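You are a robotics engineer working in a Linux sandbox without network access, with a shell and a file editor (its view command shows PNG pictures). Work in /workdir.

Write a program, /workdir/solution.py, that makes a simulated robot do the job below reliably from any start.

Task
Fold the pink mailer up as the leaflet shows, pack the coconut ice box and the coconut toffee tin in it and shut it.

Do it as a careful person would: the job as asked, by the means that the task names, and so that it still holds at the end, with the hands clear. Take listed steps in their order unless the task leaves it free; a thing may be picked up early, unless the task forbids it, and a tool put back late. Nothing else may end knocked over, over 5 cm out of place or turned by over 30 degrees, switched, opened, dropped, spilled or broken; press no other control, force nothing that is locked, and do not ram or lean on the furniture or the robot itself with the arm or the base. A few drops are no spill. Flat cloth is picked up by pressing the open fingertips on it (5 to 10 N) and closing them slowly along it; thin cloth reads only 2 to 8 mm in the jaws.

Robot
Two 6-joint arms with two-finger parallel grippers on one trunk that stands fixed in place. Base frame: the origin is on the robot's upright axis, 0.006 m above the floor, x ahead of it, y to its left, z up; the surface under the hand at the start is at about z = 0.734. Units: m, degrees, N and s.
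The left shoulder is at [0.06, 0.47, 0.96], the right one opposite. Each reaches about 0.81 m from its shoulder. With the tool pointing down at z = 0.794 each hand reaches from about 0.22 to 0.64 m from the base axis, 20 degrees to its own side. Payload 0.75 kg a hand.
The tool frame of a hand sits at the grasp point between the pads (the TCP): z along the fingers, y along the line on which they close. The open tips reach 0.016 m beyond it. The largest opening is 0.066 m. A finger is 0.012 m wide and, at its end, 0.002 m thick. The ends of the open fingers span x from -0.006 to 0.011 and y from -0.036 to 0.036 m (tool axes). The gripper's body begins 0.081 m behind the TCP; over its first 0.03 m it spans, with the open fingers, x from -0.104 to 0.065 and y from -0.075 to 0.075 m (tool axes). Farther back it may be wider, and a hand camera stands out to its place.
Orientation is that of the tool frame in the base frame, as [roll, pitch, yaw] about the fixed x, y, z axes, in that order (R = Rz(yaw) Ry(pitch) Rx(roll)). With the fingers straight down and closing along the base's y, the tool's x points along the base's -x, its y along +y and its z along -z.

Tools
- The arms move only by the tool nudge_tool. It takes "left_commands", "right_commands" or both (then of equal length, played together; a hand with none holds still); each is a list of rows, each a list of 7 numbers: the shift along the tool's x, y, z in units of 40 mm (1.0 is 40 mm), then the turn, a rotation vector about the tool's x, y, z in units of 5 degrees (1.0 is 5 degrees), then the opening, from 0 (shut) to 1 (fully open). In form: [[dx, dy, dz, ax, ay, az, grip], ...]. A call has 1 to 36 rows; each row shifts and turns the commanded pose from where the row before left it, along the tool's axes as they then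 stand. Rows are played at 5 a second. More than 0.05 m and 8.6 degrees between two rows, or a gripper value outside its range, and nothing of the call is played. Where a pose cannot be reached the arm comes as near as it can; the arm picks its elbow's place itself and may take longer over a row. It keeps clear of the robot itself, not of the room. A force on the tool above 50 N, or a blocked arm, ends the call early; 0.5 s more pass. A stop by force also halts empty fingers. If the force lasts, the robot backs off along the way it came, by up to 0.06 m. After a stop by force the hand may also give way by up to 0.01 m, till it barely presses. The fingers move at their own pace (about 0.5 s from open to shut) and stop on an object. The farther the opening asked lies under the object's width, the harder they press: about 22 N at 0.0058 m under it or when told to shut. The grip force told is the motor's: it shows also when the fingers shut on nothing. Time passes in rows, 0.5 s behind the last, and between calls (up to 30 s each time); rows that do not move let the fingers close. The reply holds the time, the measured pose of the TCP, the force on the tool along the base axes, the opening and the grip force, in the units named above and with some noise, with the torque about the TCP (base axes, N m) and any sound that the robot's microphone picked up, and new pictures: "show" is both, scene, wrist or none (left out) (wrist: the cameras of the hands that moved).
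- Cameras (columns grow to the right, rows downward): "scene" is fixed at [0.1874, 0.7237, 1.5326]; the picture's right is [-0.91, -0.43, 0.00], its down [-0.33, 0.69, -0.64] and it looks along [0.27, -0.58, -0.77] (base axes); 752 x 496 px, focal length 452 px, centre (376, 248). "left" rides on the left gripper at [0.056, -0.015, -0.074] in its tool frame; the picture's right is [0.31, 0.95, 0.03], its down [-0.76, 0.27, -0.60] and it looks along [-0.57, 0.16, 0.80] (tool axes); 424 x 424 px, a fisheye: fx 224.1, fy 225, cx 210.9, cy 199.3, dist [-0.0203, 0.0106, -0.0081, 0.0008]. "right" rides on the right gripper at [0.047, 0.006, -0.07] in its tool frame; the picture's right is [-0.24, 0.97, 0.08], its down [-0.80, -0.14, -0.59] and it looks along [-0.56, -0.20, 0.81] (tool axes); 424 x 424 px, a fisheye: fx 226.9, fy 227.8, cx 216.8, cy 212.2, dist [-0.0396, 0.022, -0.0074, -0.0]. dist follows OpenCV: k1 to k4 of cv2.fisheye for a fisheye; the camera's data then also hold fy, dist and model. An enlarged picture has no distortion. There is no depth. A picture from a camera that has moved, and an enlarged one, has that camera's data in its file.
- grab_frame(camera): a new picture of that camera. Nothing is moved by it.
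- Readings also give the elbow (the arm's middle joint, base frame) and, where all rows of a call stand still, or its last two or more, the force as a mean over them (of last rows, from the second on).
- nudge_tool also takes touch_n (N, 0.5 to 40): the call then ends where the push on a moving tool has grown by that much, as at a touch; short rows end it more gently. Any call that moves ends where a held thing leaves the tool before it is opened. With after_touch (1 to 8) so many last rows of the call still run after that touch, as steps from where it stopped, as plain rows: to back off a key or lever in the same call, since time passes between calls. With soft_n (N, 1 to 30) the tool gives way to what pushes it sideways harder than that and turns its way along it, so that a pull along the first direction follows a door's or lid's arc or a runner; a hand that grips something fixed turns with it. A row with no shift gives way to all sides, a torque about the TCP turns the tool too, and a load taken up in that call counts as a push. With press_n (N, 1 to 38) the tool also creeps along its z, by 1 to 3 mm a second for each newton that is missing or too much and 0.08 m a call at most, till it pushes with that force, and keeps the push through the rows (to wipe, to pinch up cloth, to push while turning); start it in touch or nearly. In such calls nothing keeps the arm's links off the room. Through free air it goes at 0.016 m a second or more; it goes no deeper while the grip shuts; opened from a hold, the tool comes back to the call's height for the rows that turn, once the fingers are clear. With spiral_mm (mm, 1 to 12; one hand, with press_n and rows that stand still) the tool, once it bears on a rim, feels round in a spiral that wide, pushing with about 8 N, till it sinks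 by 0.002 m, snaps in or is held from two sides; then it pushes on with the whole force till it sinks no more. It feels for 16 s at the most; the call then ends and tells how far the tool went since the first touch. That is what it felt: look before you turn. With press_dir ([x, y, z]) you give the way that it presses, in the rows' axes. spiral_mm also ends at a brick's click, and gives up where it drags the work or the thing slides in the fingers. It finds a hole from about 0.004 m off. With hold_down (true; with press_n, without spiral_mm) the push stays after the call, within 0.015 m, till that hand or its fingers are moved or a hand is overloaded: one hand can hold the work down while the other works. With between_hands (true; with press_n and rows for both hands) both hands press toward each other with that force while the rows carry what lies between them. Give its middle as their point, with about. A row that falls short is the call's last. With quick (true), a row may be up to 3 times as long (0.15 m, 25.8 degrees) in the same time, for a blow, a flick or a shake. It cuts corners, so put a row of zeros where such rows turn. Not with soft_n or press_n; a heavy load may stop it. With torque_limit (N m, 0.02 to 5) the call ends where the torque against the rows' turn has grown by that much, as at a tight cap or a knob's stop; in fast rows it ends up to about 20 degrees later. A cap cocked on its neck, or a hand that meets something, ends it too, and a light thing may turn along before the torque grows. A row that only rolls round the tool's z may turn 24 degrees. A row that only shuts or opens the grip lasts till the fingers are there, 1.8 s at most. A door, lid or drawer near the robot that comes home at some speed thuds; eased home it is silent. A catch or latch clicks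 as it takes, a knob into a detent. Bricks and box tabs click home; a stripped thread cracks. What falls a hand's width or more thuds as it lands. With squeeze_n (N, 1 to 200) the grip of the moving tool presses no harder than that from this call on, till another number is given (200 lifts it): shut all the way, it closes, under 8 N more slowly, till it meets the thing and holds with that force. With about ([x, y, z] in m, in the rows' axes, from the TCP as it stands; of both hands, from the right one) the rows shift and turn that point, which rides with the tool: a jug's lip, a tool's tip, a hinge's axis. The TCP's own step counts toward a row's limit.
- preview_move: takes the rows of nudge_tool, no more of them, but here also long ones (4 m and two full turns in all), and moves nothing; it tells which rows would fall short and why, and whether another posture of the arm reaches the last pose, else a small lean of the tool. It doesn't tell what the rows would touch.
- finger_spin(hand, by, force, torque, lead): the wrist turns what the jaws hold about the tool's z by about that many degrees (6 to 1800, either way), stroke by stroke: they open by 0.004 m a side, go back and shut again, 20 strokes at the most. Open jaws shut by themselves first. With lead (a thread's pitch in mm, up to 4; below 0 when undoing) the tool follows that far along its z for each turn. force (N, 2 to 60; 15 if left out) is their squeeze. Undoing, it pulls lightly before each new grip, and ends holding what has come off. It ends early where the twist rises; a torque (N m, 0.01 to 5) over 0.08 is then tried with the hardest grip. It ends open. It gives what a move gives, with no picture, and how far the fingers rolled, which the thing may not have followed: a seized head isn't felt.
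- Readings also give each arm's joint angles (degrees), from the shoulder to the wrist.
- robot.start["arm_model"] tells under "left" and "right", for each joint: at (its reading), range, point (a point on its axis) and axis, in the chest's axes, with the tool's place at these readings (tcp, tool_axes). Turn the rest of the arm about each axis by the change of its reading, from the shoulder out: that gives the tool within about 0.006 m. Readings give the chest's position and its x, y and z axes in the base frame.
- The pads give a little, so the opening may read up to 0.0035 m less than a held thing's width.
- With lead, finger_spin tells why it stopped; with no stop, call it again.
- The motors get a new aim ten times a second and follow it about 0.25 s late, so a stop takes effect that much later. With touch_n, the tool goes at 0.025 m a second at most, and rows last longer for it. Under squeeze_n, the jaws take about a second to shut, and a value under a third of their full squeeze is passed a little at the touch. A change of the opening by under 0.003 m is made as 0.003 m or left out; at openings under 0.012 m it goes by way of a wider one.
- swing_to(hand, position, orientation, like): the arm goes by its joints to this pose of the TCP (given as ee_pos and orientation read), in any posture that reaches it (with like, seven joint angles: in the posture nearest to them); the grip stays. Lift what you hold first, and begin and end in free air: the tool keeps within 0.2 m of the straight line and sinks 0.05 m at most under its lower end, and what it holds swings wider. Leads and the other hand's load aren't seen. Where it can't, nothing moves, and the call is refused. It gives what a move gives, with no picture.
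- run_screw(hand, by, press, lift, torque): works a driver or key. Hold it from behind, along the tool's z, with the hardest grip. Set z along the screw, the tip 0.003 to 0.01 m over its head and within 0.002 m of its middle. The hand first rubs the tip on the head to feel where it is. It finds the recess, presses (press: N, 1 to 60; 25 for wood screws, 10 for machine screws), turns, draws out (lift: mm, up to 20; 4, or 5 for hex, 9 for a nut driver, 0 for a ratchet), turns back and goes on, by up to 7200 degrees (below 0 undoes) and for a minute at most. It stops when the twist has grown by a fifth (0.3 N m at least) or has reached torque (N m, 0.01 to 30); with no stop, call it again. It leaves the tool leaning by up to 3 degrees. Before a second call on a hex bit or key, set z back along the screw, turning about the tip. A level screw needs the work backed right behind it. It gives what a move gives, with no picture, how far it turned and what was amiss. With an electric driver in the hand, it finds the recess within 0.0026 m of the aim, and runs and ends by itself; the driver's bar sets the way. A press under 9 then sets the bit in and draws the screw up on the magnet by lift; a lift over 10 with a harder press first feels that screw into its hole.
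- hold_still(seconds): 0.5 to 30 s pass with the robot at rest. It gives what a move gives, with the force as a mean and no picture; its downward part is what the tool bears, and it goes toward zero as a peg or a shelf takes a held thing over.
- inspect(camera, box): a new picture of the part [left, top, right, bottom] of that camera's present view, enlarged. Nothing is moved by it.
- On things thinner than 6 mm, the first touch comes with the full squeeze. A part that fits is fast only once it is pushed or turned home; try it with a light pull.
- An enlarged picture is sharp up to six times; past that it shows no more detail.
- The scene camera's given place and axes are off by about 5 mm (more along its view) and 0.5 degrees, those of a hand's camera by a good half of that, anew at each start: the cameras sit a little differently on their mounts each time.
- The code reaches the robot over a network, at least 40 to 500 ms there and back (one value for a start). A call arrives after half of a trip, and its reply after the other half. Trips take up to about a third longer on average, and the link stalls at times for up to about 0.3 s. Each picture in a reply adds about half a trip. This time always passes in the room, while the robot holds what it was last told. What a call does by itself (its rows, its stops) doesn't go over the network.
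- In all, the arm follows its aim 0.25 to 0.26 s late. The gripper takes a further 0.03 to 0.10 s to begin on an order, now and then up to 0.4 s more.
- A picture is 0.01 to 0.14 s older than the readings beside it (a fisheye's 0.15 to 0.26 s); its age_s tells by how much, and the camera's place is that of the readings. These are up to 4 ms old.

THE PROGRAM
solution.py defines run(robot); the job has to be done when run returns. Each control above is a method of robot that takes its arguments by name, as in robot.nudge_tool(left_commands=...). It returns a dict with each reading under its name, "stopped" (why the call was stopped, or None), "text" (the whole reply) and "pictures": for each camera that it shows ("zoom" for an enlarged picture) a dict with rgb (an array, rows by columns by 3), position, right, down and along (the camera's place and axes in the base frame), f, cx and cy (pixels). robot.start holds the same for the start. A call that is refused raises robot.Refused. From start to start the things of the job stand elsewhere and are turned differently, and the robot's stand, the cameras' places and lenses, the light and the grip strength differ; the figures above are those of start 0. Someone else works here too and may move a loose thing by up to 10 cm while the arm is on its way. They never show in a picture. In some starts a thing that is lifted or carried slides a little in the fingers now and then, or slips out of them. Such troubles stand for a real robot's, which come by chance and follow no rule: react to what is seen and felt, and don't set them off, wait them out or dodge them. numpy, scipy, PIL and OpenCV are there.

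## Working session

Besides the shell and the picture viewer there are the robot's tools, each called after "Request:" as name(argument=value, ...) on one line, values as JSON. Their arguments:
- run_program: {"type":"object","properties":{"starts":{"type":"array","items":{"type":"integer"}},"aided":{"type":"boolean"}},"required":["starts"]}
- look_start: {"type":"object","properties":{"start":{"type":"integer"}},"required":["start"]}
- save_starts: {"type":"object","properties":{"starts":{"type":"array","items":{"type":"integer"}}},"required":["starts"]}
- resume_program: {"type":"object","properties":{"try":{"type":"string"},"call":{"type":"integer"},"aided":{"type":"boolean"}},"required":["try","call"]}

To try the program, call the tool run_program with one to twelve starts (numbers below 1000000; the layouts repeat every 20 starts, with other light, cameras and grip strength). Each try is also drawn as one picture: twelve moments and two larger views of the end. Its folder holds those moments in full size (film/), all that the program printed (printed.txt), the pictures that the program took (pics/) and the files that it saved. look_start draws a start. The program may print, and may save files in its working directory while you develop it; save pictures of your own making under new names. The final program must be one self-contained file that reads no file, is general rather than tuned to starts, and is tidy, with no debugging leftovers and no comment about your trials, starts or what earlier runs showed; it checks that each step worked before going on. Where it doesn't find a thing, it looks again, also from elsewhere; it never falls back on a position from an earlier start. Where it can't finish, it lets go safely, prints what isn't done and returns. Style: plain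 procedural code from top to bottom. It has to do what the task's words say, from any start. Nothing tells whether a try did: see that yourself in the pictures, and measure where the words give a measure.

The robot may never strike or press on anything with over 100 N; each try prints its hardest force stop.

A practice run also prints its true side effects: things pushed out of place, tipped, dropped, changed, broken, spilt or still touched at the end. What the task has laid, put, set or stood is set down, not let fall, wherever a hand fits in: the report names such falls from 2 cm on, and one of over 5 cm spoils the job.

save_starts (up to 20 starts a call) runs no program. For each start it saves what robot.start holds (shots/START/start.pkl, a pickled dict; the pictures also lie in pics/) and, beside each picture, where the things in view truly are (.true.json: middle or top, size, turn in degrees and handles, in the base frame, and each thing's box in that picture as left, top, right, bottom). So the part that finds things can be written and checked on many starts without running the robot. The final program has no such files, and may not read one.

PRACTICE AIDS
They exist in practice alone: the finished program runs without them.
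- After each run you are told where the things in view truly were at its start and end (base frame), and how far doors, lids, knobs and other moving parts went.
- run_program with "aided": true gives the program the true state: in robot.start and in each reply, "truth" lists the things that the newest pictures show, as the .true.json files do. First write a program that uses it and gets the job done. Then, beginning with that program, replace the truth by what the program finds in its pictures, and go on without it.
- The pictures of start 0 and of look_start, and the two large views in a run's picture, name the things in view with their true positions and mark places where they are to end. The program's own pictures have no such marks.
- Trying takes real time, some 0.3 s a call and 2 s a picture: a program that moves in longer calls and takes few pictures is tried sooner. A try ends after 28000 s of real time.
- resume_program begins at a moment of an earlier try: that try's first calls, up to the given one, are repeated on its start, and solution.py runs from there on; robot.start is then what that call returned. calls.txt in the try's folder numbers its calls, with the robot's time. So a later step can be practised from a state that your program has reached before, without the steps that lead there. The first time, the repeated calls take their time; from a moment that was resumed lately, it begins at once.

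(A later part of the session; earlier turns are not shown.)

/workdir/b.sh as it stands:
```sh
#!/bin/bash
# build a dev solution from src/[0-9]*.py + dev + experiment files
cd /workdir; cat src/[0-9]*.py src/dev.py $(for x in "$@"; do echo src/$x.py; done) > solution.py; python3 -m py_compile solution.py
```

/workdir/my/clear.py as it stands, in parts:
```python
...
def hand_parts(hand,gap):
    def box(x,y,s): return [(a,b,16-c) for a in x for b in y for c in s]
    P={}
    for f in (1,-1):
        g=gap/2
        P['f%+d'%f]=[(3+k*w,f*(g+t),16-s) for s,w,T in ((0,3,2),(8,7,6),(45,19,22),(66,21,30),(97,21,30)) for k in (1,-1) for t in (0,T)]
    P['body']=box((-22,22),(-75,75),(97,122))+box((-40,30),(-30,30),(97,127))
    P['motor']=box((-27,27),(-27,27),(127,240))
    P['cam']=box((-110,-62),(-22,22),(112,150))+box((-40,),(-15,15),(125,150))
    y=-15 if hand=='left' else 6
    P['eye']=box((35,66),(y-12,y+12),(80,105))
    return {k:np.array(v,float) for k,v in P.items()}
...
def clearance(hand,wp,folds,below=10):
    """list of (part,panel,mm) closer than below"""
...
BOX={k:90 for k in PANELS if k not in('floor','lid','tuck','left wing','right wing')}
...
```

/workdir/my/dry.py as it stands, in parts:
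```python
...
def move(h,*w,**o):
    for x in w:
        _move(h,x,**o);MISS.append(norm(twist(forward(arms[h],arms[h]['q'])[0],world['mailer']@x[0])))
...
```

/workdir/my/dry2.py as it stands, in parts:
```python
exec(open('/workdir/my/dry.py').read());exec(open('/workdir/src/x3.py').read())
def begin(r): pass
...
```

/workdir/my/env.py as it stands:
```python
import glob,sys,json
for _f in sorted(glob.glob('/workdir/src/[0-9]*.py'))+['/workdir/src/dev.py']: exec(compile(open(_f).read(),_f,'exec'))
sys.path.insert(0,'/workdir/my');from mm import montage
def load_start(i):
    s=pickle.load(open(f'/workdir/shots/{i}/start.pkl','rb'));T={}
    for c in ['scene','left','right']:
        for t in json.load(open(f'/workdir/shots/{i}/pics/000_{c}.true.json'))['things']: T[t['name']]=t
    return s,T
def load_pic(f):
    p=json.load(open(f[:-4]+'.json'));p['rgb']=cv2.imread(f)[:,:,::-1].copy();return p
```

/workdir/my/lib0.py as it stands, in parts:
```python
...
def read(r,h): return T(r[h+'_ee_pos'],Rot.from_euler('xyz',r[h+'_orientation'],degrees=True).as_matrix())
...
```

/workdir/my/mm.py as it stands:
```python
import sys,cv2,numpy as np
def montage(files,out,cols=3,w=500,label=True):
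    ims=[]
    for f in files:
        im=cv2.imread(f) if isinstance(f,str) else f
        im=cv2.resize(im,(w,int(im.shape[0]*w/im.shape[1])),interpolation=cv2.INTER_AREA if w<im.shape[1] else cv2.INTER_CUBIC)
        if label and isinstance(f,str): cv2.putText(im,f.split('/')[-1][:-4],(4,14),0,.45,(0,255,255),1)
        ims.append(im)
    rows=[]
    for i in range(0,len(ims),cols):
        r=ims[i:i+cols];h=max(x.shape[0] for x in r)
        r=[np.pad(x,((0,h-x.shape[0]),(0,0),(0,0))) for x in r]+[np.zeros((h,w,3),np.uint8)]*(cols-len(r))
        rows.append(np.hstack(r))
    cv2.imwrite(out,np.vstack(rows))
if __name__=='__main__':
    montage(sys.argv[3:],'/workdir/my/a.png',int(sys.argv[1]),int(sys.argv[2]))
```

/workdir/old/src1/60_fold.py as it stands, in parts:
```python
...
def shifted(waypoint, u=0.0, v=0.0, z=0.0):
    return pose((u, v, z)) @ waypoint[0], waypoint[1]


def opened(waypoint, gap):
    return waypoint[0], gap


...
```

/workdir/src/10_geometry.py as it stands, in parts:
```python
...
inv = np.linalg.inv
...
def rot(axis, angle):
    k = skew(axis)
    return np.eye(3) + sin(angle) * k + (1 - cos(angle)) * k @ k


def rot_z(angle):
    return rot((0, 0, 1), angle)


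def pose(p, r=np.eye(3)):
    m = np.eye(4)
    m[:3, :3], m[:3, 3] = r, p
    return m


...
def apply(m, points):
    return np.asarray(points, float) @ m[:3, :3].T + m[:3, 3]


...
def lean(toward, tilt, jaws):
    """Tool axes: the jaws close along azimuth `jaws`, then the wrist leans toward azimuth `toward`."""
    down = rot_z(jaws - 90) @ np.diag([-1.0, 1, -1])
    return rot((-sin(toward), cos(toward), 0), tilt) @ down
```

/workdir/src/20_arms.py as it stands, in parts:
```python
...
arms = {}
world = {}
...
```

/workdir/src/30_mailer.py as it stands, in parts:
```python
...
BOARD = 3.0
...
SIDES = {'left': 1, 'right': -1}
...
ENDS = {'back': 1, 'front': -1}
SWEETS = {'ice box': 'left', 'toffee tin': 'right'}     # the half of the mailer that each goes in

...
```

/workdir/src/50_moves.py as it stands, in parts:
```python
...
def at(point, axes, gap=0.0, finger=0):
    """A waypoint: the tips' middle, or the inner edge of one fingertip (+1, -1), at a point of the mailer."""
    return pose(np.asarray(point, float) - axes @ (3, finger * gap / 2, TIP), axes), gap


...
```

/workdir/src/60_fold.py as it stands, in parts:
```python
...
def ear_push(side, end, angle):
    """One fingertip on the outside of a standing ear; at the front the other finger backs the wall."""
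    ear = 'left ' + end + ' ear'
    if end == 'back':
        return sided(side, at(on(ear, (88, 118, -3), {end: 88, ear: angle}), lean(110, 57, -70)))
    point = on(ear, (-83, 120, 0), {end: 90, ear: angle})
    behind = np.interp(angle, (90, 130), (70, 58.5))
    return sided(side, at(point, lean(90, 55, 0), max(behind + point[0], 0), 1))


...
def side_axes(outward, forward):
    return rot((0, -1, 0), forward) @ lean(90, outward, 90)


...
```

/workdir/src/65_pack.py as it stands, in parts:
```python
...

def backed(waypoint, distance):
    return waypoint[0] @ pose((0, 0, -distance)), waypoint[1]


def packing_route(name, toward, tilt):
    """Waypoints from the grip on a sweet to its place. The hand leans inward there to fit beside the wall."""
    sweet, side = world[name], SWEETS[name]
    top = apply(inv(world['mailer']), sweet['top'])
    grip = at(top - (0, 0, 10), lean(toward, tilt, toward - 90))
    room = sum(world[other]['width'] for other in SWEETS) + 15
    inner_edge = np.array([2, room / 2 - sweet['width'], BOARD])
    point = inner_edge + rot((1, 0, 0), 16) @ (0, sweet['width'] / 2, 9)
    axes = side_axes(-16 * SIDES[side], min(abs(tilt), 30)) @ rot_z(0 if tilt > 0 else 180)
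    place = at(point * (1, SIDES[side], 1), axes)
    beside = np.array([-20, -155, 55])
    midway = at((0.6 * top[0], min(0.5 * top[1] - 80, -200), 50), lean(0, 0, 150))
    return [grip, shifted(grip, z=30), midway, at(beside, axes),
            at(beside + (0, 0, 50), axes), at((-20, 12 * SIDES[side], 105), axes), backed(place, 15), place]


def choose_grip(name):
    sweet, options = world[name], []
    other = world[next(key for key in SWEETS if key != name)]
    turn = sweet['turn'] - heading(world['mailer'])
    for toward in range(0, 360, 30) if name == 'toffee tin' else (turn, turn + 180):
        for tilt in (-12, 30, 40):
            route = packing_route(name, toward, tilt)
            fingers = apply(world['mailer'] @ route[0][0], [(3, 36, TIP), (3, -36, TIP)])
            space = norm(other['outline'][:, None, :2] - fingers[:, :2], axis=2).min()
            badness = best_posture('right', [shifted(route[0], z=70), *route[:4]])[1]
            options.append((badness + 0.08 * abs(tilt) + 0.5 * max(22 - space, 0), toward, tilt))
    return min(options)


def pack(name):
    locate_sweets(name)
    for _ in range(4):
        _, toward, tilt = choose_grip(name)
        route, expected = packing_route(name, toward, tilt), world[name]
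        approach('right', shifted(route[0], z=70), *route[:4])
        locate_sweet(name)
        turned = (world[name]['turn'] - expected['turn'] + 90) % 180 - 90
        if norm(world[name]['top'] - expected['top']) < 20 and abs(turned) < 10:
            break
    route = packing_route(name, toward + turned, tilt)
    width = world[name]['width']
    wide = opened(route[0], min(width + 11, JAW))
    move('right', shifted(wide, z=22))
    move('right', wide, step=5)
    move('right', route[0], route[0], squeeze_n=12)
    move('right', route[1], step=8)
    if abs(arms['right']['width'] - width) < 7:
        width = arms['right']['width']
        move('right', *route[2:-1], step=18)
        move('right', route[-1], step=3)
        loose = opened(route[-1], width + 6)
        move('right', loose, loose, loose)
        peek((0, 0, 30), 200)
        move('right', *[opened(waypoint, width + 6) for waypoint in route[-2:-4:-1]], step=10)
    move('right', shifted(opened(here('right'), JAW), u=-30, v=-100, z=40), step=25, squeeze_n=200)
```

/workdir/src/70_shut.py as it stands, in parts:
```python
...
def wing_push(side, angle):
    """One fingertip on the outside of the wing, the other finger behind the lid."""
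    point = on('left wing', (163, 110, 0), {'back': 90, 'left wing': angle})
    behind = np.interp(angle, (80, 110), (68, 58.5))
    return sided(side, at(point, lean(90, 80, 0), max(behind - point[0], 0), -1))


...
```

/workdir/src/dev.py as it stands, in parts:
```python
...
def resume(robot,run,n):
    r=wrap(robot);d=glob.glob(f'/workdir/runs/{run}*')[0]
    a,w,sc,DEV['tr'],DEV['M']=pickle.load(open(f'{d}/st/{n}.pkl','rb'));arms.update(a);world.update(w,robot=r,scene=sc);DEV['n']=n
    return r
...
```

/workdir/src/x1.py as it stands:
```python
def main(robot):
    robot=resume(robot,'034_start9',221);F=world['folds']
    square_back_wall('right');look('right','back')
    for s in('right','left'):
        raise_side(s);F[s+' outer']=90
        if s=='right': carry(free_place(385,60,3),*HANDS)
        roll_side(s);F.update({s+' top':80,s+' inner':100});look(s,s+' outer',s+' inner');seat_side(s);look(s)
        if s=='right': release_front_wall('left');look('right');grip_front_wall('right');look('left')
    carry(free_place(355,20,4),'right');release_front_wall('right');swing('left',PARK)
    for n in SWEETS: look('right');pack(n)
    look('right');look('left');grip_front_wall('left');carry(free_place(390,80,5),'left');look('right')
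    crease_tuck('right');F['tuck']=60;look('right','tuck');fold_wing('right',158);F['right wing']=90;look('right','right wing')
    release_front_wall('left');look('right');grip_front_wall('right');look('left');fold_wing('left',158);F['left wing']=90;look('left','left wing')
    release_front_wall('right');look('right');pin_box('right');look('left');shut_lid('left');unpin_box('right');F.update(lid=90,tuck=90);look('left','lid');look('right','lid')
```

View /workdir/my/a.png

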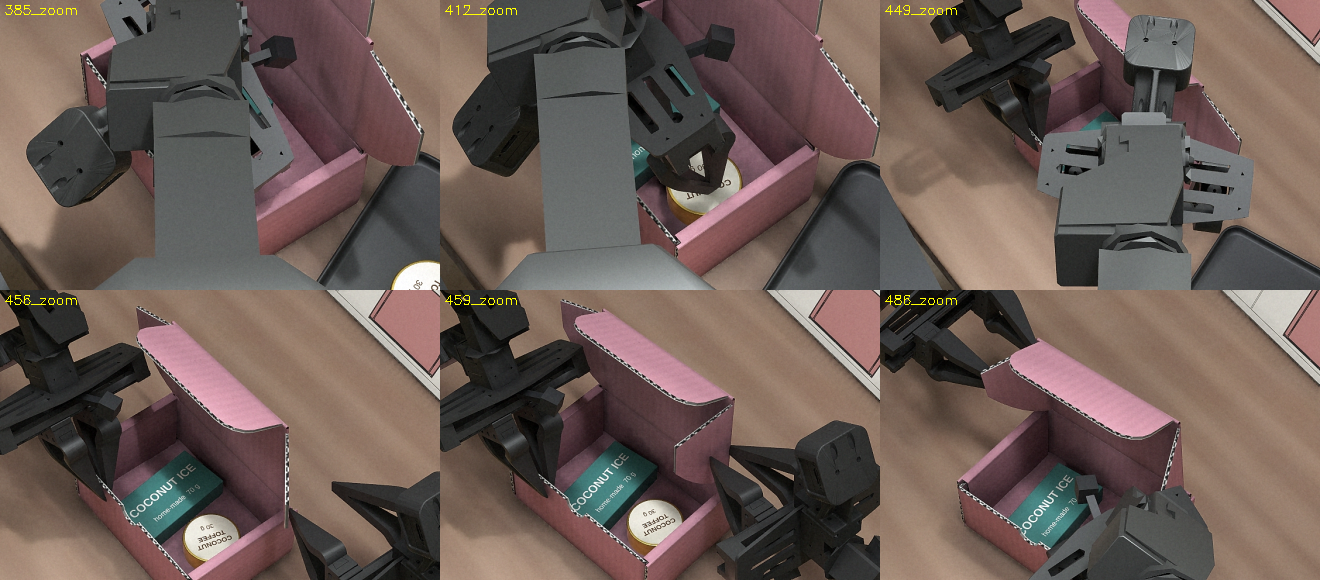

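```bash
cd /workdir && python3 - <<'E'
s=open('src/70_shut.py').read()
s=s.replace("(163, 110, 0), {'back': 90","(173, 116, 0), {'back': 90").replace("np.interp(angle, (80, 110), (68, 58.5))","np.interp(angle, (118, 145), (78, 58.5))")
open('src/70_shut.py','w').write(s)
s=open('src/60_fold.py').read()
s=s.replace("np.interp(angle, (90, 130), (70, 58.5))","np.interp(angle, (100, 135), (73, 58.5))")
open('src/60_fold.py','w').write(s)
s=open('src/65_pack.py').read()
old=s[s.index("def packing_route"):s.index("    beside = ")]
new='''def packing_route(name, toward, tilt):
    """Waypoints from the grip on a sweet to its place; with the tin the hand leans away from the wall."""
    sweet = world[name]
    top = apply(inv(world['mailer']), sweet['top'])
    grip = at(top - (0, 0, 10), lean(toward, tilt, toward - 90))
    slant, left_edge = 0, sweet['width'] / 2 + 4
    if name == 'toffee tin':
        slant, left_edge = 15, (sweet['width'] - world['ice box']['width']) / 2 + 3
    point = (2, left_edge, BOARD) + rot((-1, 0, 0), slant) @ (0, -sweet['width'] / 2, 9)
    axes = side_axes(slant, min(abs(tilt), 30)) @ rot_z(0 if tilt > 0 else 180)
    place = at(point, axes)
'''
s=s.replace(old,new).replace("at((-20, 12 * SIDES[side], 105), axes)","at((-20, -5, 105), axes)")
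s=s.replace('''        move('right', *[opened(waypoint, width + 6) for waypoint in route[-2:-4:-1]], step=10)
''','''        move('right', backed(loose, 25), step=8)
        if name == 'ice box':
            push_aside(width, route[-1][0][:3, :3])
        move('right', opened(route[-3], arms['right']['gap']), step=12)
''')
s=s.replace('''def pack(name):''','''def push_aside(width, axes):
    """The shut fingers slide the ice box from the middle of the floor to the left wall."""
    start = at((2, -width / 2 - 12, 11), axes)
    move('right', shifted(start, z=24))
    move('right', start, at((2, 72 - width, 11), axes), step=5)
    move('right', at((2, 0, 20), axes))


def pack(name):''')
open('src/65_pack.py','w').write(s)
s=open('src/30_mailer.py').read()
s=s.replace("SWEETS = {'ice box': 'left', 'toffee tin': 'right'}     # the half of the mailer that each goes in","SWEETS = ('ice box', 'toffee tin')")
open('src/30_mailer.py','w').write(s)
s=open('src/x3.py').read()
i=s.index("    for n in SWEETS")
open('src/x1.py','w').write("def main(robot):\n    robot=resume(robot,'035_start9',322);F=world['folds']\n"+s[i:])
E
cat > my/t.py <<'E'
exec(open('/workdir/my/dry.py').read())
for w1,w2 in ((48,55),(52,59)):
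  world['ice box']=dict(top=np.array([450,-150,760]),width=w1);world['toffee tin']=dict(top=np.array([450,-150,760]),width=w2)
  for n in SWEETS:
    for t in (-12,30):
      r=packing_route(n,0,t);wp=opened(r[-1],world[n]['width']+4)
      f=apply(wp[0],np.vstack([hand_parts('right',wp[1])[k][:8] for k in('f+1','f-1')]))
      print(w1,w2,n,t,clearance('right',wp,BOX,14),'finger left',f[:,1].max().round(),'box edge',75-w1)
for a in (-20,30,60,90,110,125,140,158):
    print(a,wing_push('left',a)[1],clearance('left',wing_push('left',a),{**BOX,'tuck':60,'left wing':a},14))
E
python3 my/t.py; ./b.sh xc x1; sed -n '320,324p' runs/035_start9/calls.txt; head -3 runs/035_start9/calls.txt
```

```text
48 55 ice box -12 f+1/floor:7 f-1/floor:7 eye/lid:7 f+1/table:11 f-1/table:11 finger left 36.0 box edge 27
48 55 ice box 30 f+1/floor:6 f-1/floor:6 f+1/front:2 f-1/front:2 eye/front:6 cam/lid:9 f+1/table:11 f-1/table:11 finger left 36.0 box edge 27
48 55 toffee tin -12 f-1/floor:6 eye/lid:6 f-1/table:10 finger left 19.0 box edge 27
48 55 toffee tin 30 f+1/floor:6 f+1/front:5 f-1/front:5 body/front:6 eye/front:3 cam/lid:4 cam/tuck:11 body/LFE:6 body/LO:5 f+1/LT:12 body/LT:5 f+1/LI:13 body/LI:6 f+1/table:10 finger left 19.0 box edge 27
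52 59 ice box -12 f+1/floor:7 f-1/floor:7 eye/lid:7 f-1/LT:14 f-1/LI:14 f+1/table:11 f-1/table:11 finger left 38.0 box edge 23
52 59 ice box 30 f+1/floor:6 f-1/floor:6 f+1/front:2 f-1/front:2 eye/front:6 cam/lid:9 f+1/LT:13 f+1/LI:13 f+1/table:11 f-1/table:11 finger left 38.0 box edge 23
52 59 toffee tin -12 f-1/floor:6 eye/lid:6 f-1/table:10 finger left 19.0 box edge 23
52 59 toffee tin 30 f+1/floor:6 f+1/front:5 f-1/front:5 body/front:6 eye/front:3 cam/lid:5 cam/tuck:10 body/LFE:7 body/LO:6 f+1/LT:12 body/LT:6 f+1/LI:13 body/LI:6 f+1/table:10 finger left 19.0 box edge 23
-20 5.212584834154541 f+1/LW:1 f-1/LW:-3
30 41.95096189432333 f-1/LW:-2
60 58.42210506462307 f-1/LW:-1
90 64.99999999999999 f-1/LW:-0
110 62.88965921917551 f-1/LW:-0
125 52.93792302554213 f-1/LW:-0
140 34.721438797154036 f+1/lid:4 f+1/LW:4 f-1/LW:-0
158 19.686162595442354 f+1/lid:1 f+1/LW:1 f-1/LW:-0
320 589.4 s swing_to
321 590.6 s hold_still
322 590.8 s grab_frame
323 591.1 s inspect
324 593.4 s swing_to
1 1.4 s swing_to
2 3.1 s swing_to
3 3.4 s grab_frame
```

```bash
cd /workdir && J=1 ./T 9 325 364; python3 my/mm.py 2 660 runs/035_start9/pics/385_zoom.png runs/035_start9/pics/412_zoom.png; python3 - <<'E'
import pickle,glob
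for f in sorted(glob.glob('/workdir/runs/035_start9/hp/3[2-7]*.pkl')):
    d=pickle.load(open(f,'rb'));print(f[-7:],d['who'][-2],[(d['things'][k]['centre'],d['things'][k]['yaw'],d['things'][k]['size']) for k in('coconut ice box','coconut toffee tin')])
E
```

```text
330 pack r [98 -217 36] e[1 -1 2] F[3 2 2] w62.8 [37 49 64 -7 78 -8]
331 pack r [98 -217 14] e[0 -2 0] F[-2 0 0] w62.8 [37 51 65 -7 76 -7]
332 pack r [98 -217 14] e[0 -2 -2] F[-3 -1 1] w49.8 [37 52 65 -7 76 -7]
333 pack r [98 -217 44] e[1 -1 -1] F[2 1 -3] w49.8 [37 49 64 -7 79 -7]
335 pack r [-1 25 33] e[0 -1 -2] F[-4 -6 0] w49.8 [62 46 74 -6 41 -119]
336 pack r [2 30 18] e[2 2 6] F[-3 -6 6] w50.2 [62 48 72 -6 40 -120]
337 pack r [2 30 18] e[2 2 6] F[-2 -1 0] w55.9 [62 48 72 -6 40 -120]
  T338 @358,23,2
339 pack r [-20 12 105] e[2 1 3] F[4 6 -2] w55.9 [63 35 78 -7 47 -119]
340 pack r [-50 -88 145] e[2 1 2] F[3 4 -2] w65.7 [59 15 104 -5 41 -123]
355 pack r [47 -170 35] e[0 0 0] F[2 1 2] w62.8 [46 31 100 -9 37 -160]
356 pack r [47 -170 13] e[1 1 0] F[1 1 2] w62.8 [46 34 100 -10 34 -159]
357 pack r [47 -170 13] e[0 1 -1] F[-1 -1 5] w50.0 [46 34 100 -10 34 -159]
358 pack r [47 -170 43] e[-2 0 0] F[-1 -1 -3] w50.0 [46 30 100 -9 39 -160]
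360 pack r [-1 -25 33] e[0 3 5] F[1 6 9] w50.0 [66 61 42 -23 86 -108]
361 pack r [2 -29 19] e[2 6 14] F[2 7 14] w50.4 [66 61 43 -23 84 -108]
362 pack r [2 -29 19] e[3 6 12] F[2 5 12] w55.6 [66 61 43 -23 84 -108]
  T363 @361,25,6
364 pack r [-20 -12 105] e[-1 0 0] F[0 -2 -3] w56.1 [68 59 34 -22 97 -110]
323.pkl look [([0.47, -0.195, 0.758], -132.0, [0.094, 0.05, 0.02]), ([0.411, -0.145, 0.758], -154.0, [0.051, 0.051, 0.019])]
326.pkl locate_sweets [([0.47, -0.195, 0.758], -132.0, [0.094, 0.05, 0.02]), ([0.411, -0.145, 0.758], -154.0, [0.051, 0.051, 0.019])]
329.pkl locate_sweet [([0.47, -0.195, 0.758], -132.0, [0.094, 0.05, 0.02]), ([0.411, -0.145, 0.758], -154.0, [0.051, 0.051, 0.019])]
346.pkl look [([0.354, 0.044, 0.758], 10.0, [0.094, 0.05, 0.02]), ([0.411, -0.145, 0.758], -154.0, [0.051, 0.051, 0.019])]
349.pkl locate_sweets [([0.354, 0.044, 0.758], 10.0, [0.094, 0.05, 0.02]), ([0.411, -0.145, 0.758], -154.0, [0.051, 0.051, 0.019])]
354.pkl locate_sweet [([0.354, 0.044, 0.758], 10.0, [0.094, 0.05, 0.02]), ([0.411, -0.145, 0.758], -154.0, [0.051, 0.051, 0.019])]
371.pkl look [([0.356, 0.043, 0.758], 13.0, [0.094, 0.05, 0.02]), ([0.365, -0.016, 0.757], 170.0, [0.051, 0.051, 0.019])]
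375.pkl look [([0.356, 0.043, 0.758], 13.0, [0.094, 0.05, 0.02]), ([0.365, -0.016, 0.757], 170.0, [0.051, 0.051, 0.019])]
```

View /workdir/my/a.png

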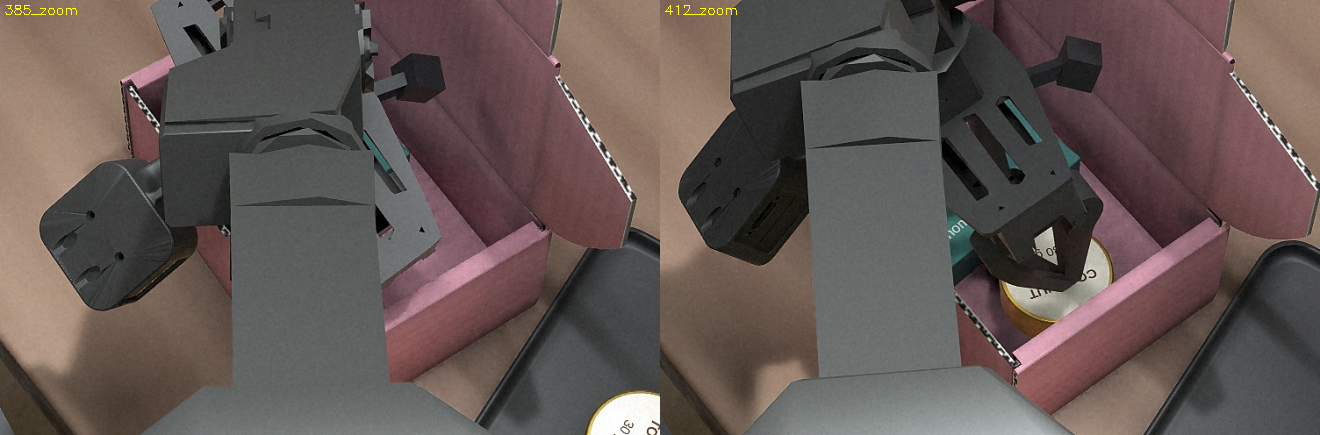

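```bash
cd /workdir && python3 - <<'E'
s=open('src/65_pack.py').read()
s=s.replace("at((-20, -5, 105), axes), backed(place, 15), place]","at((-20, point[1], 105), axes), shifted(place, z=75),\n            shifted(place, z=12), place]")
s=s.replace("for tilt in (-12, 30, 40)","for tilt in (-16, 28, 40)").replace("min(abs(tilt), 30)","min(abs(tilt), 28)").replace("slant, left_edge = 15, (sweet['width'] - world['ice box']['width']) / 2 + 3","slant, left_edge = 11, (sweet['width'] - world['ice box']['width']) / 2 + 3")
s=s.replace("move('right', backed(loose, 25), step=8)","move('right', shifted(loose, z=25), step=8)")
s=s.replace('''def backed(waypoint, distance):
    return waypoint[0] @ pose((0, 0, -distance)), waypoint[1]


''','')
open('src/65_pack.py','w').write(s)
E
sed -i 's/for t in (-12,30)/for t in (-16,28)/; /^for a in/,$d' my/t.py; sed -i 's/(66,21,30),(97,21,30)/(66,21,30),(97,21,42)/' my/clear.py; python3 my/t.py; ./b.sh xc x1
```

```text
48 55 ice box -16 f+1/floor:8 f-1/floor:8 eye/lid:12 f+1/table:11 f-1/table:11 finger left 36.0 box edge 27
48 55 ice box 28 f+1/floor:7 f-1/floor:7 f+1/front:4 f-1/front:4 eye/front:4 cam/lid:5 cam/tuck:10 f+1/LT:12 f+1/LI:12 f+1/table:11 f-1/table:11 finger left 36.0 box edge 27
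48 55 toffee tin -16 f-1/floor:7 eye/lid:11 f+1/RT:14 f+1/RI:14 f-1/table:10 finger left 18.0 box edge 27
48 55 toffee tin 28 f+1/floor:7 f-1/floor:14 f+1/front:7 f-1/front:7 body/front:9 eye/front:3 cam/lid:3 cam/tuck:8 body/LFE:11 body/LO:11 f+1/LT:11 body/LT:9 f+1/LI:12 body/LI:10 f-1/RT:12 f-1/RI:12 f+1/table:10 finger left 18.0 box edge 27
52 59 ice box -16 f+1/floor:8 f-1/floor:8 eye/lid:12 f-1/LT:13 f-1/LI:13 f+1/table:11 f-1/table:11 finger left 38.0 box edge 23
52 59 ice box 28 f+1/floor:7 f-1/floor:7 f+1/front:4 f-1/front:4 eye/front:4 cam/lid:5 cam/tuck:10 f+1/LFE:13 f+1/LT:10 f+1/LI:10 f+1/table:11 f-1/table:11 finger left 38.0 box edge 23
52 59 toffee tin -16 f-1/floor:7 eye/lid:11 f+1/RT:10 f+1/RI:10 f-1/table:10 finger left 18.0 box edge 23
52 59 toffee tin 28 f+1/floor:7 f+1/front:7 f-1/front:7 body/front:10 eye/front:4 cam/lid:3 cam/tuck:7 body/LFE:11 body/LO:12 f+1/LT:11 body/LT:10 f+1/LI:12 body/LI:10 f-1/RFE:12 f-1/RT:8 f-1/RI:8 f+1/table:10 finger left 18.0 box edge 23
```

Request:
resume_program(try="035_start9", call=322, aided=true)

```text
start 9: the program ran to its end; ended at 675 s after 47 calls; force stops 0; side effects: gift toffee is still touched; picture: runs/036_start9/film.png
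truly, at the start (base frame, m): pink mailer middle [0.362, 0.153, 0.746], turned -83.0 degrees; coconut ice box middle [0.469, -0.195, 0.758], turned -132.0 degrees; pink mailer inside top [0.366, 0.153, 0.747], turned -83.0 degrees; coconut toffee tin middle [0.411, -0.145, 0.758], turned -154.0 degrees; pink mailer left outer wall middle [0.349, 0.267, 0.746], turned to -0.0 degrees (shut 90.0, open 0.0); pink mailer left back ear middle [0.436, 0.267, 0.746], turned to 0.0 degrees (shut 90.0, open 0.0); pink mailer left wall top middle [0.345, 0.301, 0.746], turned to 0.0 degrees (shut 90.0, open 0.0); pink mailer back wall middle [0.45, 0.163, 0.746], turned to -0.0 degrees (shut 90.0, open 0.0); black sweets tray middle [0.441, -0.159, 0.75], turned -154.0 degrees; pink mailer left inner wall middle [0.341, 0.335, 0.746], turned to 0.0 degrees (shut 90.0, open 0.0); pink mailer left front ear middle [0.264, 0.247, 0.746], turned to -0.0 degrees (shut 90.0, open 0.0); pink mailer left lid wing middle [0.525, 0.267, 0.746], turned to 0.0 degrees (shut 90.0, open 0.0); pink mailer front wall middle [0.275, 0.142, 0.746], turned to 0.0 degrees (shut 90.0, open 0.0); pink mailer lid middle [0.536, 0.173, 0.746], turned to -0.0 degrees (shut 90.0, open 0.0); pink mailer right inner wall middle [0.384, -0.03, 0.746], turned to 0.0 degrees (shut 90.0, open 0.0); pink mailer right back ear middle [0.461, 0.058, 0.746], turned to 0.0 degrees (shut 90.0, open 0.0)
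truly, at the end (base frame, m): pink mailer middle [0.278, 0.242, 0.746], turned -156.0 degrees; coconut ice box middle [0.359, 0.063, 0.755], turned -3.0 degrees; coconut toffee tin middle [0.224, 0.011, 0.799], turned 78.0 degrees; pink mailer right lid wing middle [0.21, 0.16, 0.864], turned to -0.8 degrees (shut 90.0, open 0.0); pink mailer right back ear middle [0.217, 0.182, 0.776], turned to 89.5 degrees (shut 90.0, open 0.0); pink mailer right wall top middle [0.205, 0.21, 0.809], turned to 89.5 degrees (shut 90.0, open 0.0); pink mailer back wall middle [0.301, 0.191, 0.777], turned to 90.9 degrees (shut 90.0, open 0.0); pink mailer right outer wall middle [0.202, 0.209, 0.778], turned to 89.6 degrees (shut 90.0, open 0.0); pink mailer right inner wall middle [0.208, 0.211, 0.778], turned to 89.9 degrees (shut 90.0, open 0.0); pink mailer lid middle [0.297, 0.199, 0.863], turned to 8.0 degrees (shut 90.0, open 0.0); pink mailer right front ear middle [0.192, 0.239, 0.776], turned to 89.5 degrees (shut 90.0, open 0.0); pink mailer tuck flap middle [0.292, 0.21, 0.945], turned to 0.0 degrees (shut 90.0, open 0.0); pink mailer left back ear middle [0.364, 0.246, 0.776], turned to 89.5 degrees (shut 90.0, open 0.0); pink mailer left lid wing middle [0.384, 0.237, 0.863], turned to 0.1 degrees (shut 90.0, open 0.0); pink mailer front wall middle [0.256, 0.294, 0.777], turned to 90.0 degrees (shut 90.0, open 0.0); pink mailer left inner wall middle [0.348, 0.273, 0.778], turned to 90.8 degrees (shut 90.0, open 0.0)
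truly, parts that move: pink mailer left outer wall turns from 90 (shut) to 0 (open) degrees: -0 at the start, -0 to 90.4 on the way, 89.6 at the end; pink mailer left back ear turns from 90 (shut) to 0 (open) degrees: 0 at the start, 0 to 92.2 on the way, 89.5 at the end; pink mailer left wall top turns from 90 (shut) to 0 (open) degrees: 0 at the start, 0 to 99 on the way, 88.6 at the end; pink mailer back wall turns from 90 (shut) to 0 (open) degrees: -0 at the start, -0 to 92.4 on the way, 90.9 at the end; pink mailer left inner wall turns from 90 (shut) to 0 (open) degrees: 0 at the start, 0 to 115 on the way, 90.8 at the end; pink mailer left front ear turns from 90 (shut) to 0 (open) degrees: -0 at the start, -0 to 94.1 on the way, 89.5 at the end; pink mailer left lid wing turns from 90 (shut) to 0 (open) degrees: 0 at the start, 0 to 0.1 on the way, 0.1 at the end; pink mailer front wall turns from 90 (shut) to 0 (open) degrees: 0 at the start, 0 to 90.4 on the way, 90 at the end
```

```bash
cd /workdir && J=1 ./T 9 322 400
```

```text
  T325 @357,15,4 front=90 back=89 LT=89 RFE=90 RBE=90 RO=90 RT=90 RI=90
  T332  LBE=90
333 pack r [98 -217 36] e[1 -1 2] F[2 2 2] w62.8 [37 53 58 -8 85 -7]
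334 pack r [98 -217 14] e[0 -3 0] F[-3 -2 2] w62.8 [37 55 59 -8 83 -7]
335 pack r [98 -217 14] e[1 -2 -1] F[-1 0 1] w49.8 [37 55 59 -8 82 -7]
336 pack r [98 -217 44] e[2 -1 0] F[2 2 -4] w49.8 [37 52 58 -8 85 -7]
338 pack r [2 4 24] e[2 0 1] F[1 2 1] w49.8 [66 51 64 -21 58 -107]
339 pack r [2 4 12] e[1 -2 0] F[0 0 0] w49.8 [65 52 65 -21 56 -107]
340 pack r [2 4 12] e[1 -1 0] F[2 2 1] w55.9 [65 52 65 -21 56 -107]
  T341 @279,164,-30
342 pack r [2 4 37] e[2 0 2] F[0 0 -2] w55.9 [65 50 64 -21 60 -108]
343 push_aside r [2 -37 35] e[3 0 3] F[2 5 -3] w31.7 [63 43 77 -22 52 -108]
344 push_aside r [2 22 11] e[0 -1 1] F[-5 -8 1] w0.0 [67 56 57 -21 60 -107]
345 push_aside r [2 0 20] e[1 0 3] F[3 7 -2] w0.0 [66 51 65 -22 57 -107]
346 pack r [2 4 87] e[-1 1 1] F[-1 -1 -3] w0.0 [66 45 62 -20 65 -110]
347 pack r [-28 -96 127] e[0 2 2] F[3 5 0] w65.9 [63 23 93 -21 56 -110]
  T352 @277,181,-30
  T356  LFE=90 LO=90 LI=91
362 pack r [280 -216 35] e[0 1 1] F[1 0 1] w63.0 [42 30 103 5 32 158]
363 pack r [280 -216 13] e[-2 0 0] F[0 0 1] w63.0 [42 33 103 6 29 156]
364 pack r [280 -216 13] e[-3 2 0] F[0 2 1] w50.2 [42 33 103 7 29 156]
365 pack r [280 -216 43] e[-2 0 0] F[-2 0 -4] w50.2 [42 29 103 5 33 157]
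! 367 ["right hand out of reach, approached as far as the arm can: row 5 (row 5: the arm would meet the robot's body; short by 0.01 m and 6.0 degrees)"]
368 pack r [38 -171 54] e[0 1 2] F[-1 2 0] w50.2 [76 54 51 -10 88 -33]
ABORT or n in SWEETS: look('right');pack(n)
~~~~^^^
File "solution.py", line 873, in pack
move('right', *route[2:-1], step=18)
~~~~^^^^^^^^^^^^^^^^^^^^^^^^^^^^^^^^
File "solution.py", line 508, in move
play({hand: line_path(hand, waypoints, step)}, **options)
~~~~^^^^^^^^^^^^^^^^^^^^^^^^^^^^^^^^^^^^^^^^^^^^^^^^^^^^^
File "solution.py", line 1015, in play
try: _play(paths,**o)
~~~~~^^^^^^^^^^^
File "solution.py", line 254, in play
raise RuntimeError('an arm was stopped on its way')
RuntimeError: an arm was stopped on its way
  T369 @278,242,-66 lid=8
```

```bash
cd /workdir && ls runs/036_start9/film; sed -n '333,341p' runs/036_start9/calls.txt; f=$(ls runs/036_start9/film/* | sed -n '3,6p'); python3 my/mm.py 2 600 $f
```

```text
00_432s.png
01_456s.png
02_480s.png
03_480s.png
04_507s.png
05_535s.png
06_564s.png
07_596s.png
08_630s.png
09_630s.png
10_664s.png
11_675s.png
333 602.9 s nudge_tool
334 604.7 s nudge_tool
335 607.0 s nudge_tool
336 608.6 s nudge_tool
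337 613.6 s nudge_tool
338 618.7 s nudge_tool
339 620.3 s nudge_tool
340 622.2 s nudge_tool
341 622.4 s inspect
```

View /workdir/my/a.png

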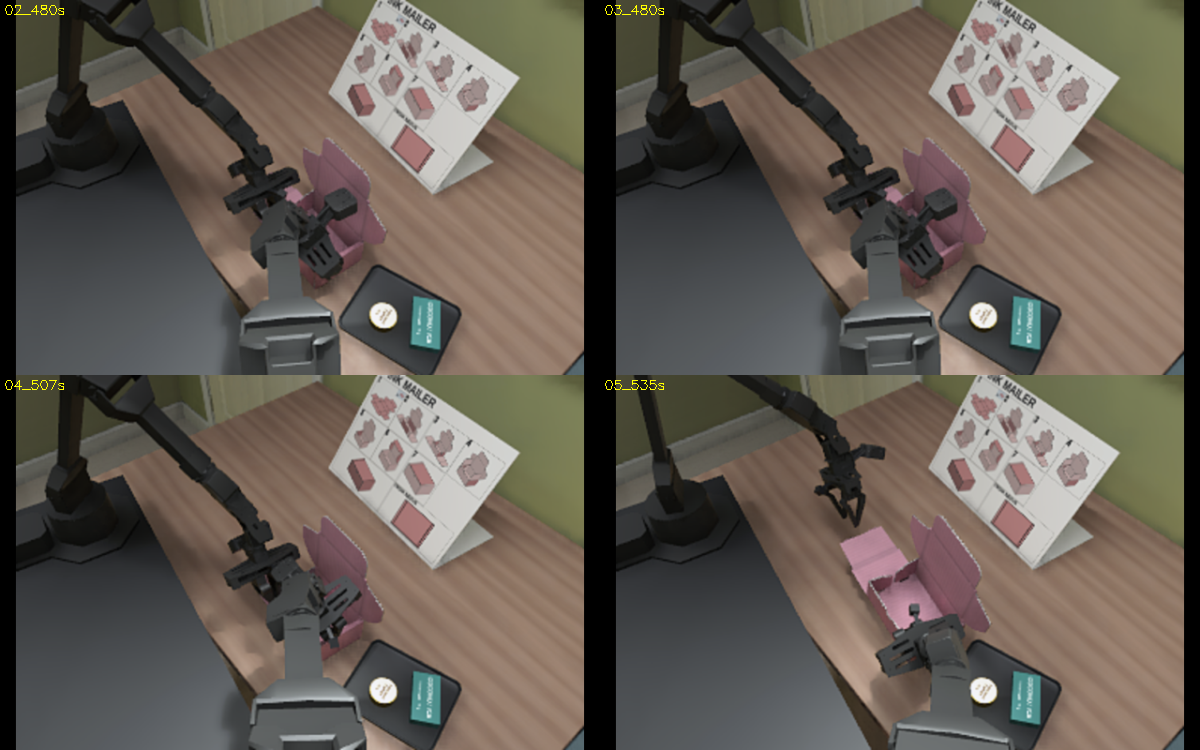

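```bash
cd /workdir; cat > my/t.py <<'E'
exec(open('/workdir/my/env.py').read())
for i in sorted(int(x) for x in os.listdir('shots')):
    s,T=load_start(i);g=lambda n:(np.r_[np.array(T[n]['centre'][:2])*1000,T[n]['yaw']].round().astype(int).tolist() if n in T else None)
    print(i,g('pink mailer'),'tray',g('black sweets tray'),'box',g('coconut ice box'),'tin',g('coconut toffee tin'))
E
python3 my/t.py
```

```text
0 [351, 272, -67] tray [527, -142, 179] box [534, -185, -163] tin [523, -86, -93]
1 [305, 19, -109] tray None box [367, -392, -161] tin [418, -315, 25]
2 [400, 257, -47] tray None box [564, 20, 59] tin [608, -65, -32]
3 [318, 143, -70] tray [465, -150, -166] box [490, -180, 14] tin [458, -97, 123]
4 [318, 199, -71] tray [401, -175, -74] box [446, -172, -95] tin [357, -174, -47]
5 [321, 121, -90] tray None box [491, -234, 20] tin [456, -139, -170]
6 [385, 248, -92] tray None box [538, -87, -14] tin [460, -33, 105]
7 [362, 169, -92] tray None box [444, -171, -141] tin [485, -241, -122]
8 [352, 136, -121] tray [399, -221, 74] box [358, -223, 90] tin [429, -244, 128]
9 [362, 153, -83] tray [441, -159, -154] box [469, -195, -132] tin [411, -145, -154]
10 [334, 70, -112] tray [304, -346, 64] box [259, -340, -92] tin [336, -372, 118]
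11 [398, 296, -49] tray None box [517, -139, 135] tin [466, -180, -48]
12 [295, 150, -97] tray [310, -231, -174] box [333, -259, -68] tin [302, -165, -114]
13 [324, 75, -85] tray None box [447, -259, 95] tin [512, -321, -165]
14 [315, 1, -109] tray [407, -341, -102] box [423, -360, -121] tin [376, -316, -34]
15 [343, 150, -91] tray [451, -225, 87] box [406, -207, -69] tin [499, -217, 11]
16 [362, 114, -97] tray [328, -245, -70] box [368, -241, -92] tin [271, -255, -99]
17 [358, 130, -66] tray None box [550, -177, -154] tin [579, -298, -114]
18 [323, 63, -85] tray [434, -258, -94] box [456, -249, -77] tin [392, -268, -129]
19 [317, -16, -84] tray None box [492, -355, -174] tin [428, -289, -21]
```

Request:
save_starts(starts=[22,42,62,26,31,29])

```text
shots/22: start.pkl, pics/000_scene.true.json, pics/000_right.true.json, pics/000_left.true.json
shots/42: start.pkl, pics/000_scene.true.json, pics/000_right.true.json, pics/000_left.true.json
shots/62: start.pkl, pics/000_scene.true.json, pics/000_right.true.json, pics/000_left.true.json
shots/26: start.pkl, pics/000_scene.true.json, pics/000_right.true.json, pics/000_left.true.json
shots/31: start.pkl, pics/000_scene.true.json, pics/000_right.true.json, pics/000_left.true.json
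shots/29: start.pkl, pics/000_scene.true.json, pics/000_right.true.json, pics/000_left.true.json
```

```bash
cd /workdir && python3 my/t.py | tail -6
```

```text
22 [400, 257, -47] tray None box [564, 20, 59] tin [608, -65, -32]
26 [385, 248, -92] tray [507, -68, -133] box [538, -87, -14] tin [460, -33, 105]
29 [362, 153, -83] tray [441, -159, -154] box [469, -195, -132] tin [411, -145, -154]
31 [398, 296, -49] tray None box [517, -139, 135] tin [466, -180, -48]
42 [400, 257, -47] tray None box [564, 20, 59] tin [608, -65, -32]
62 [400, 257, -47] tray None box [564, 20, 59] tin [608, -65, -32]
```

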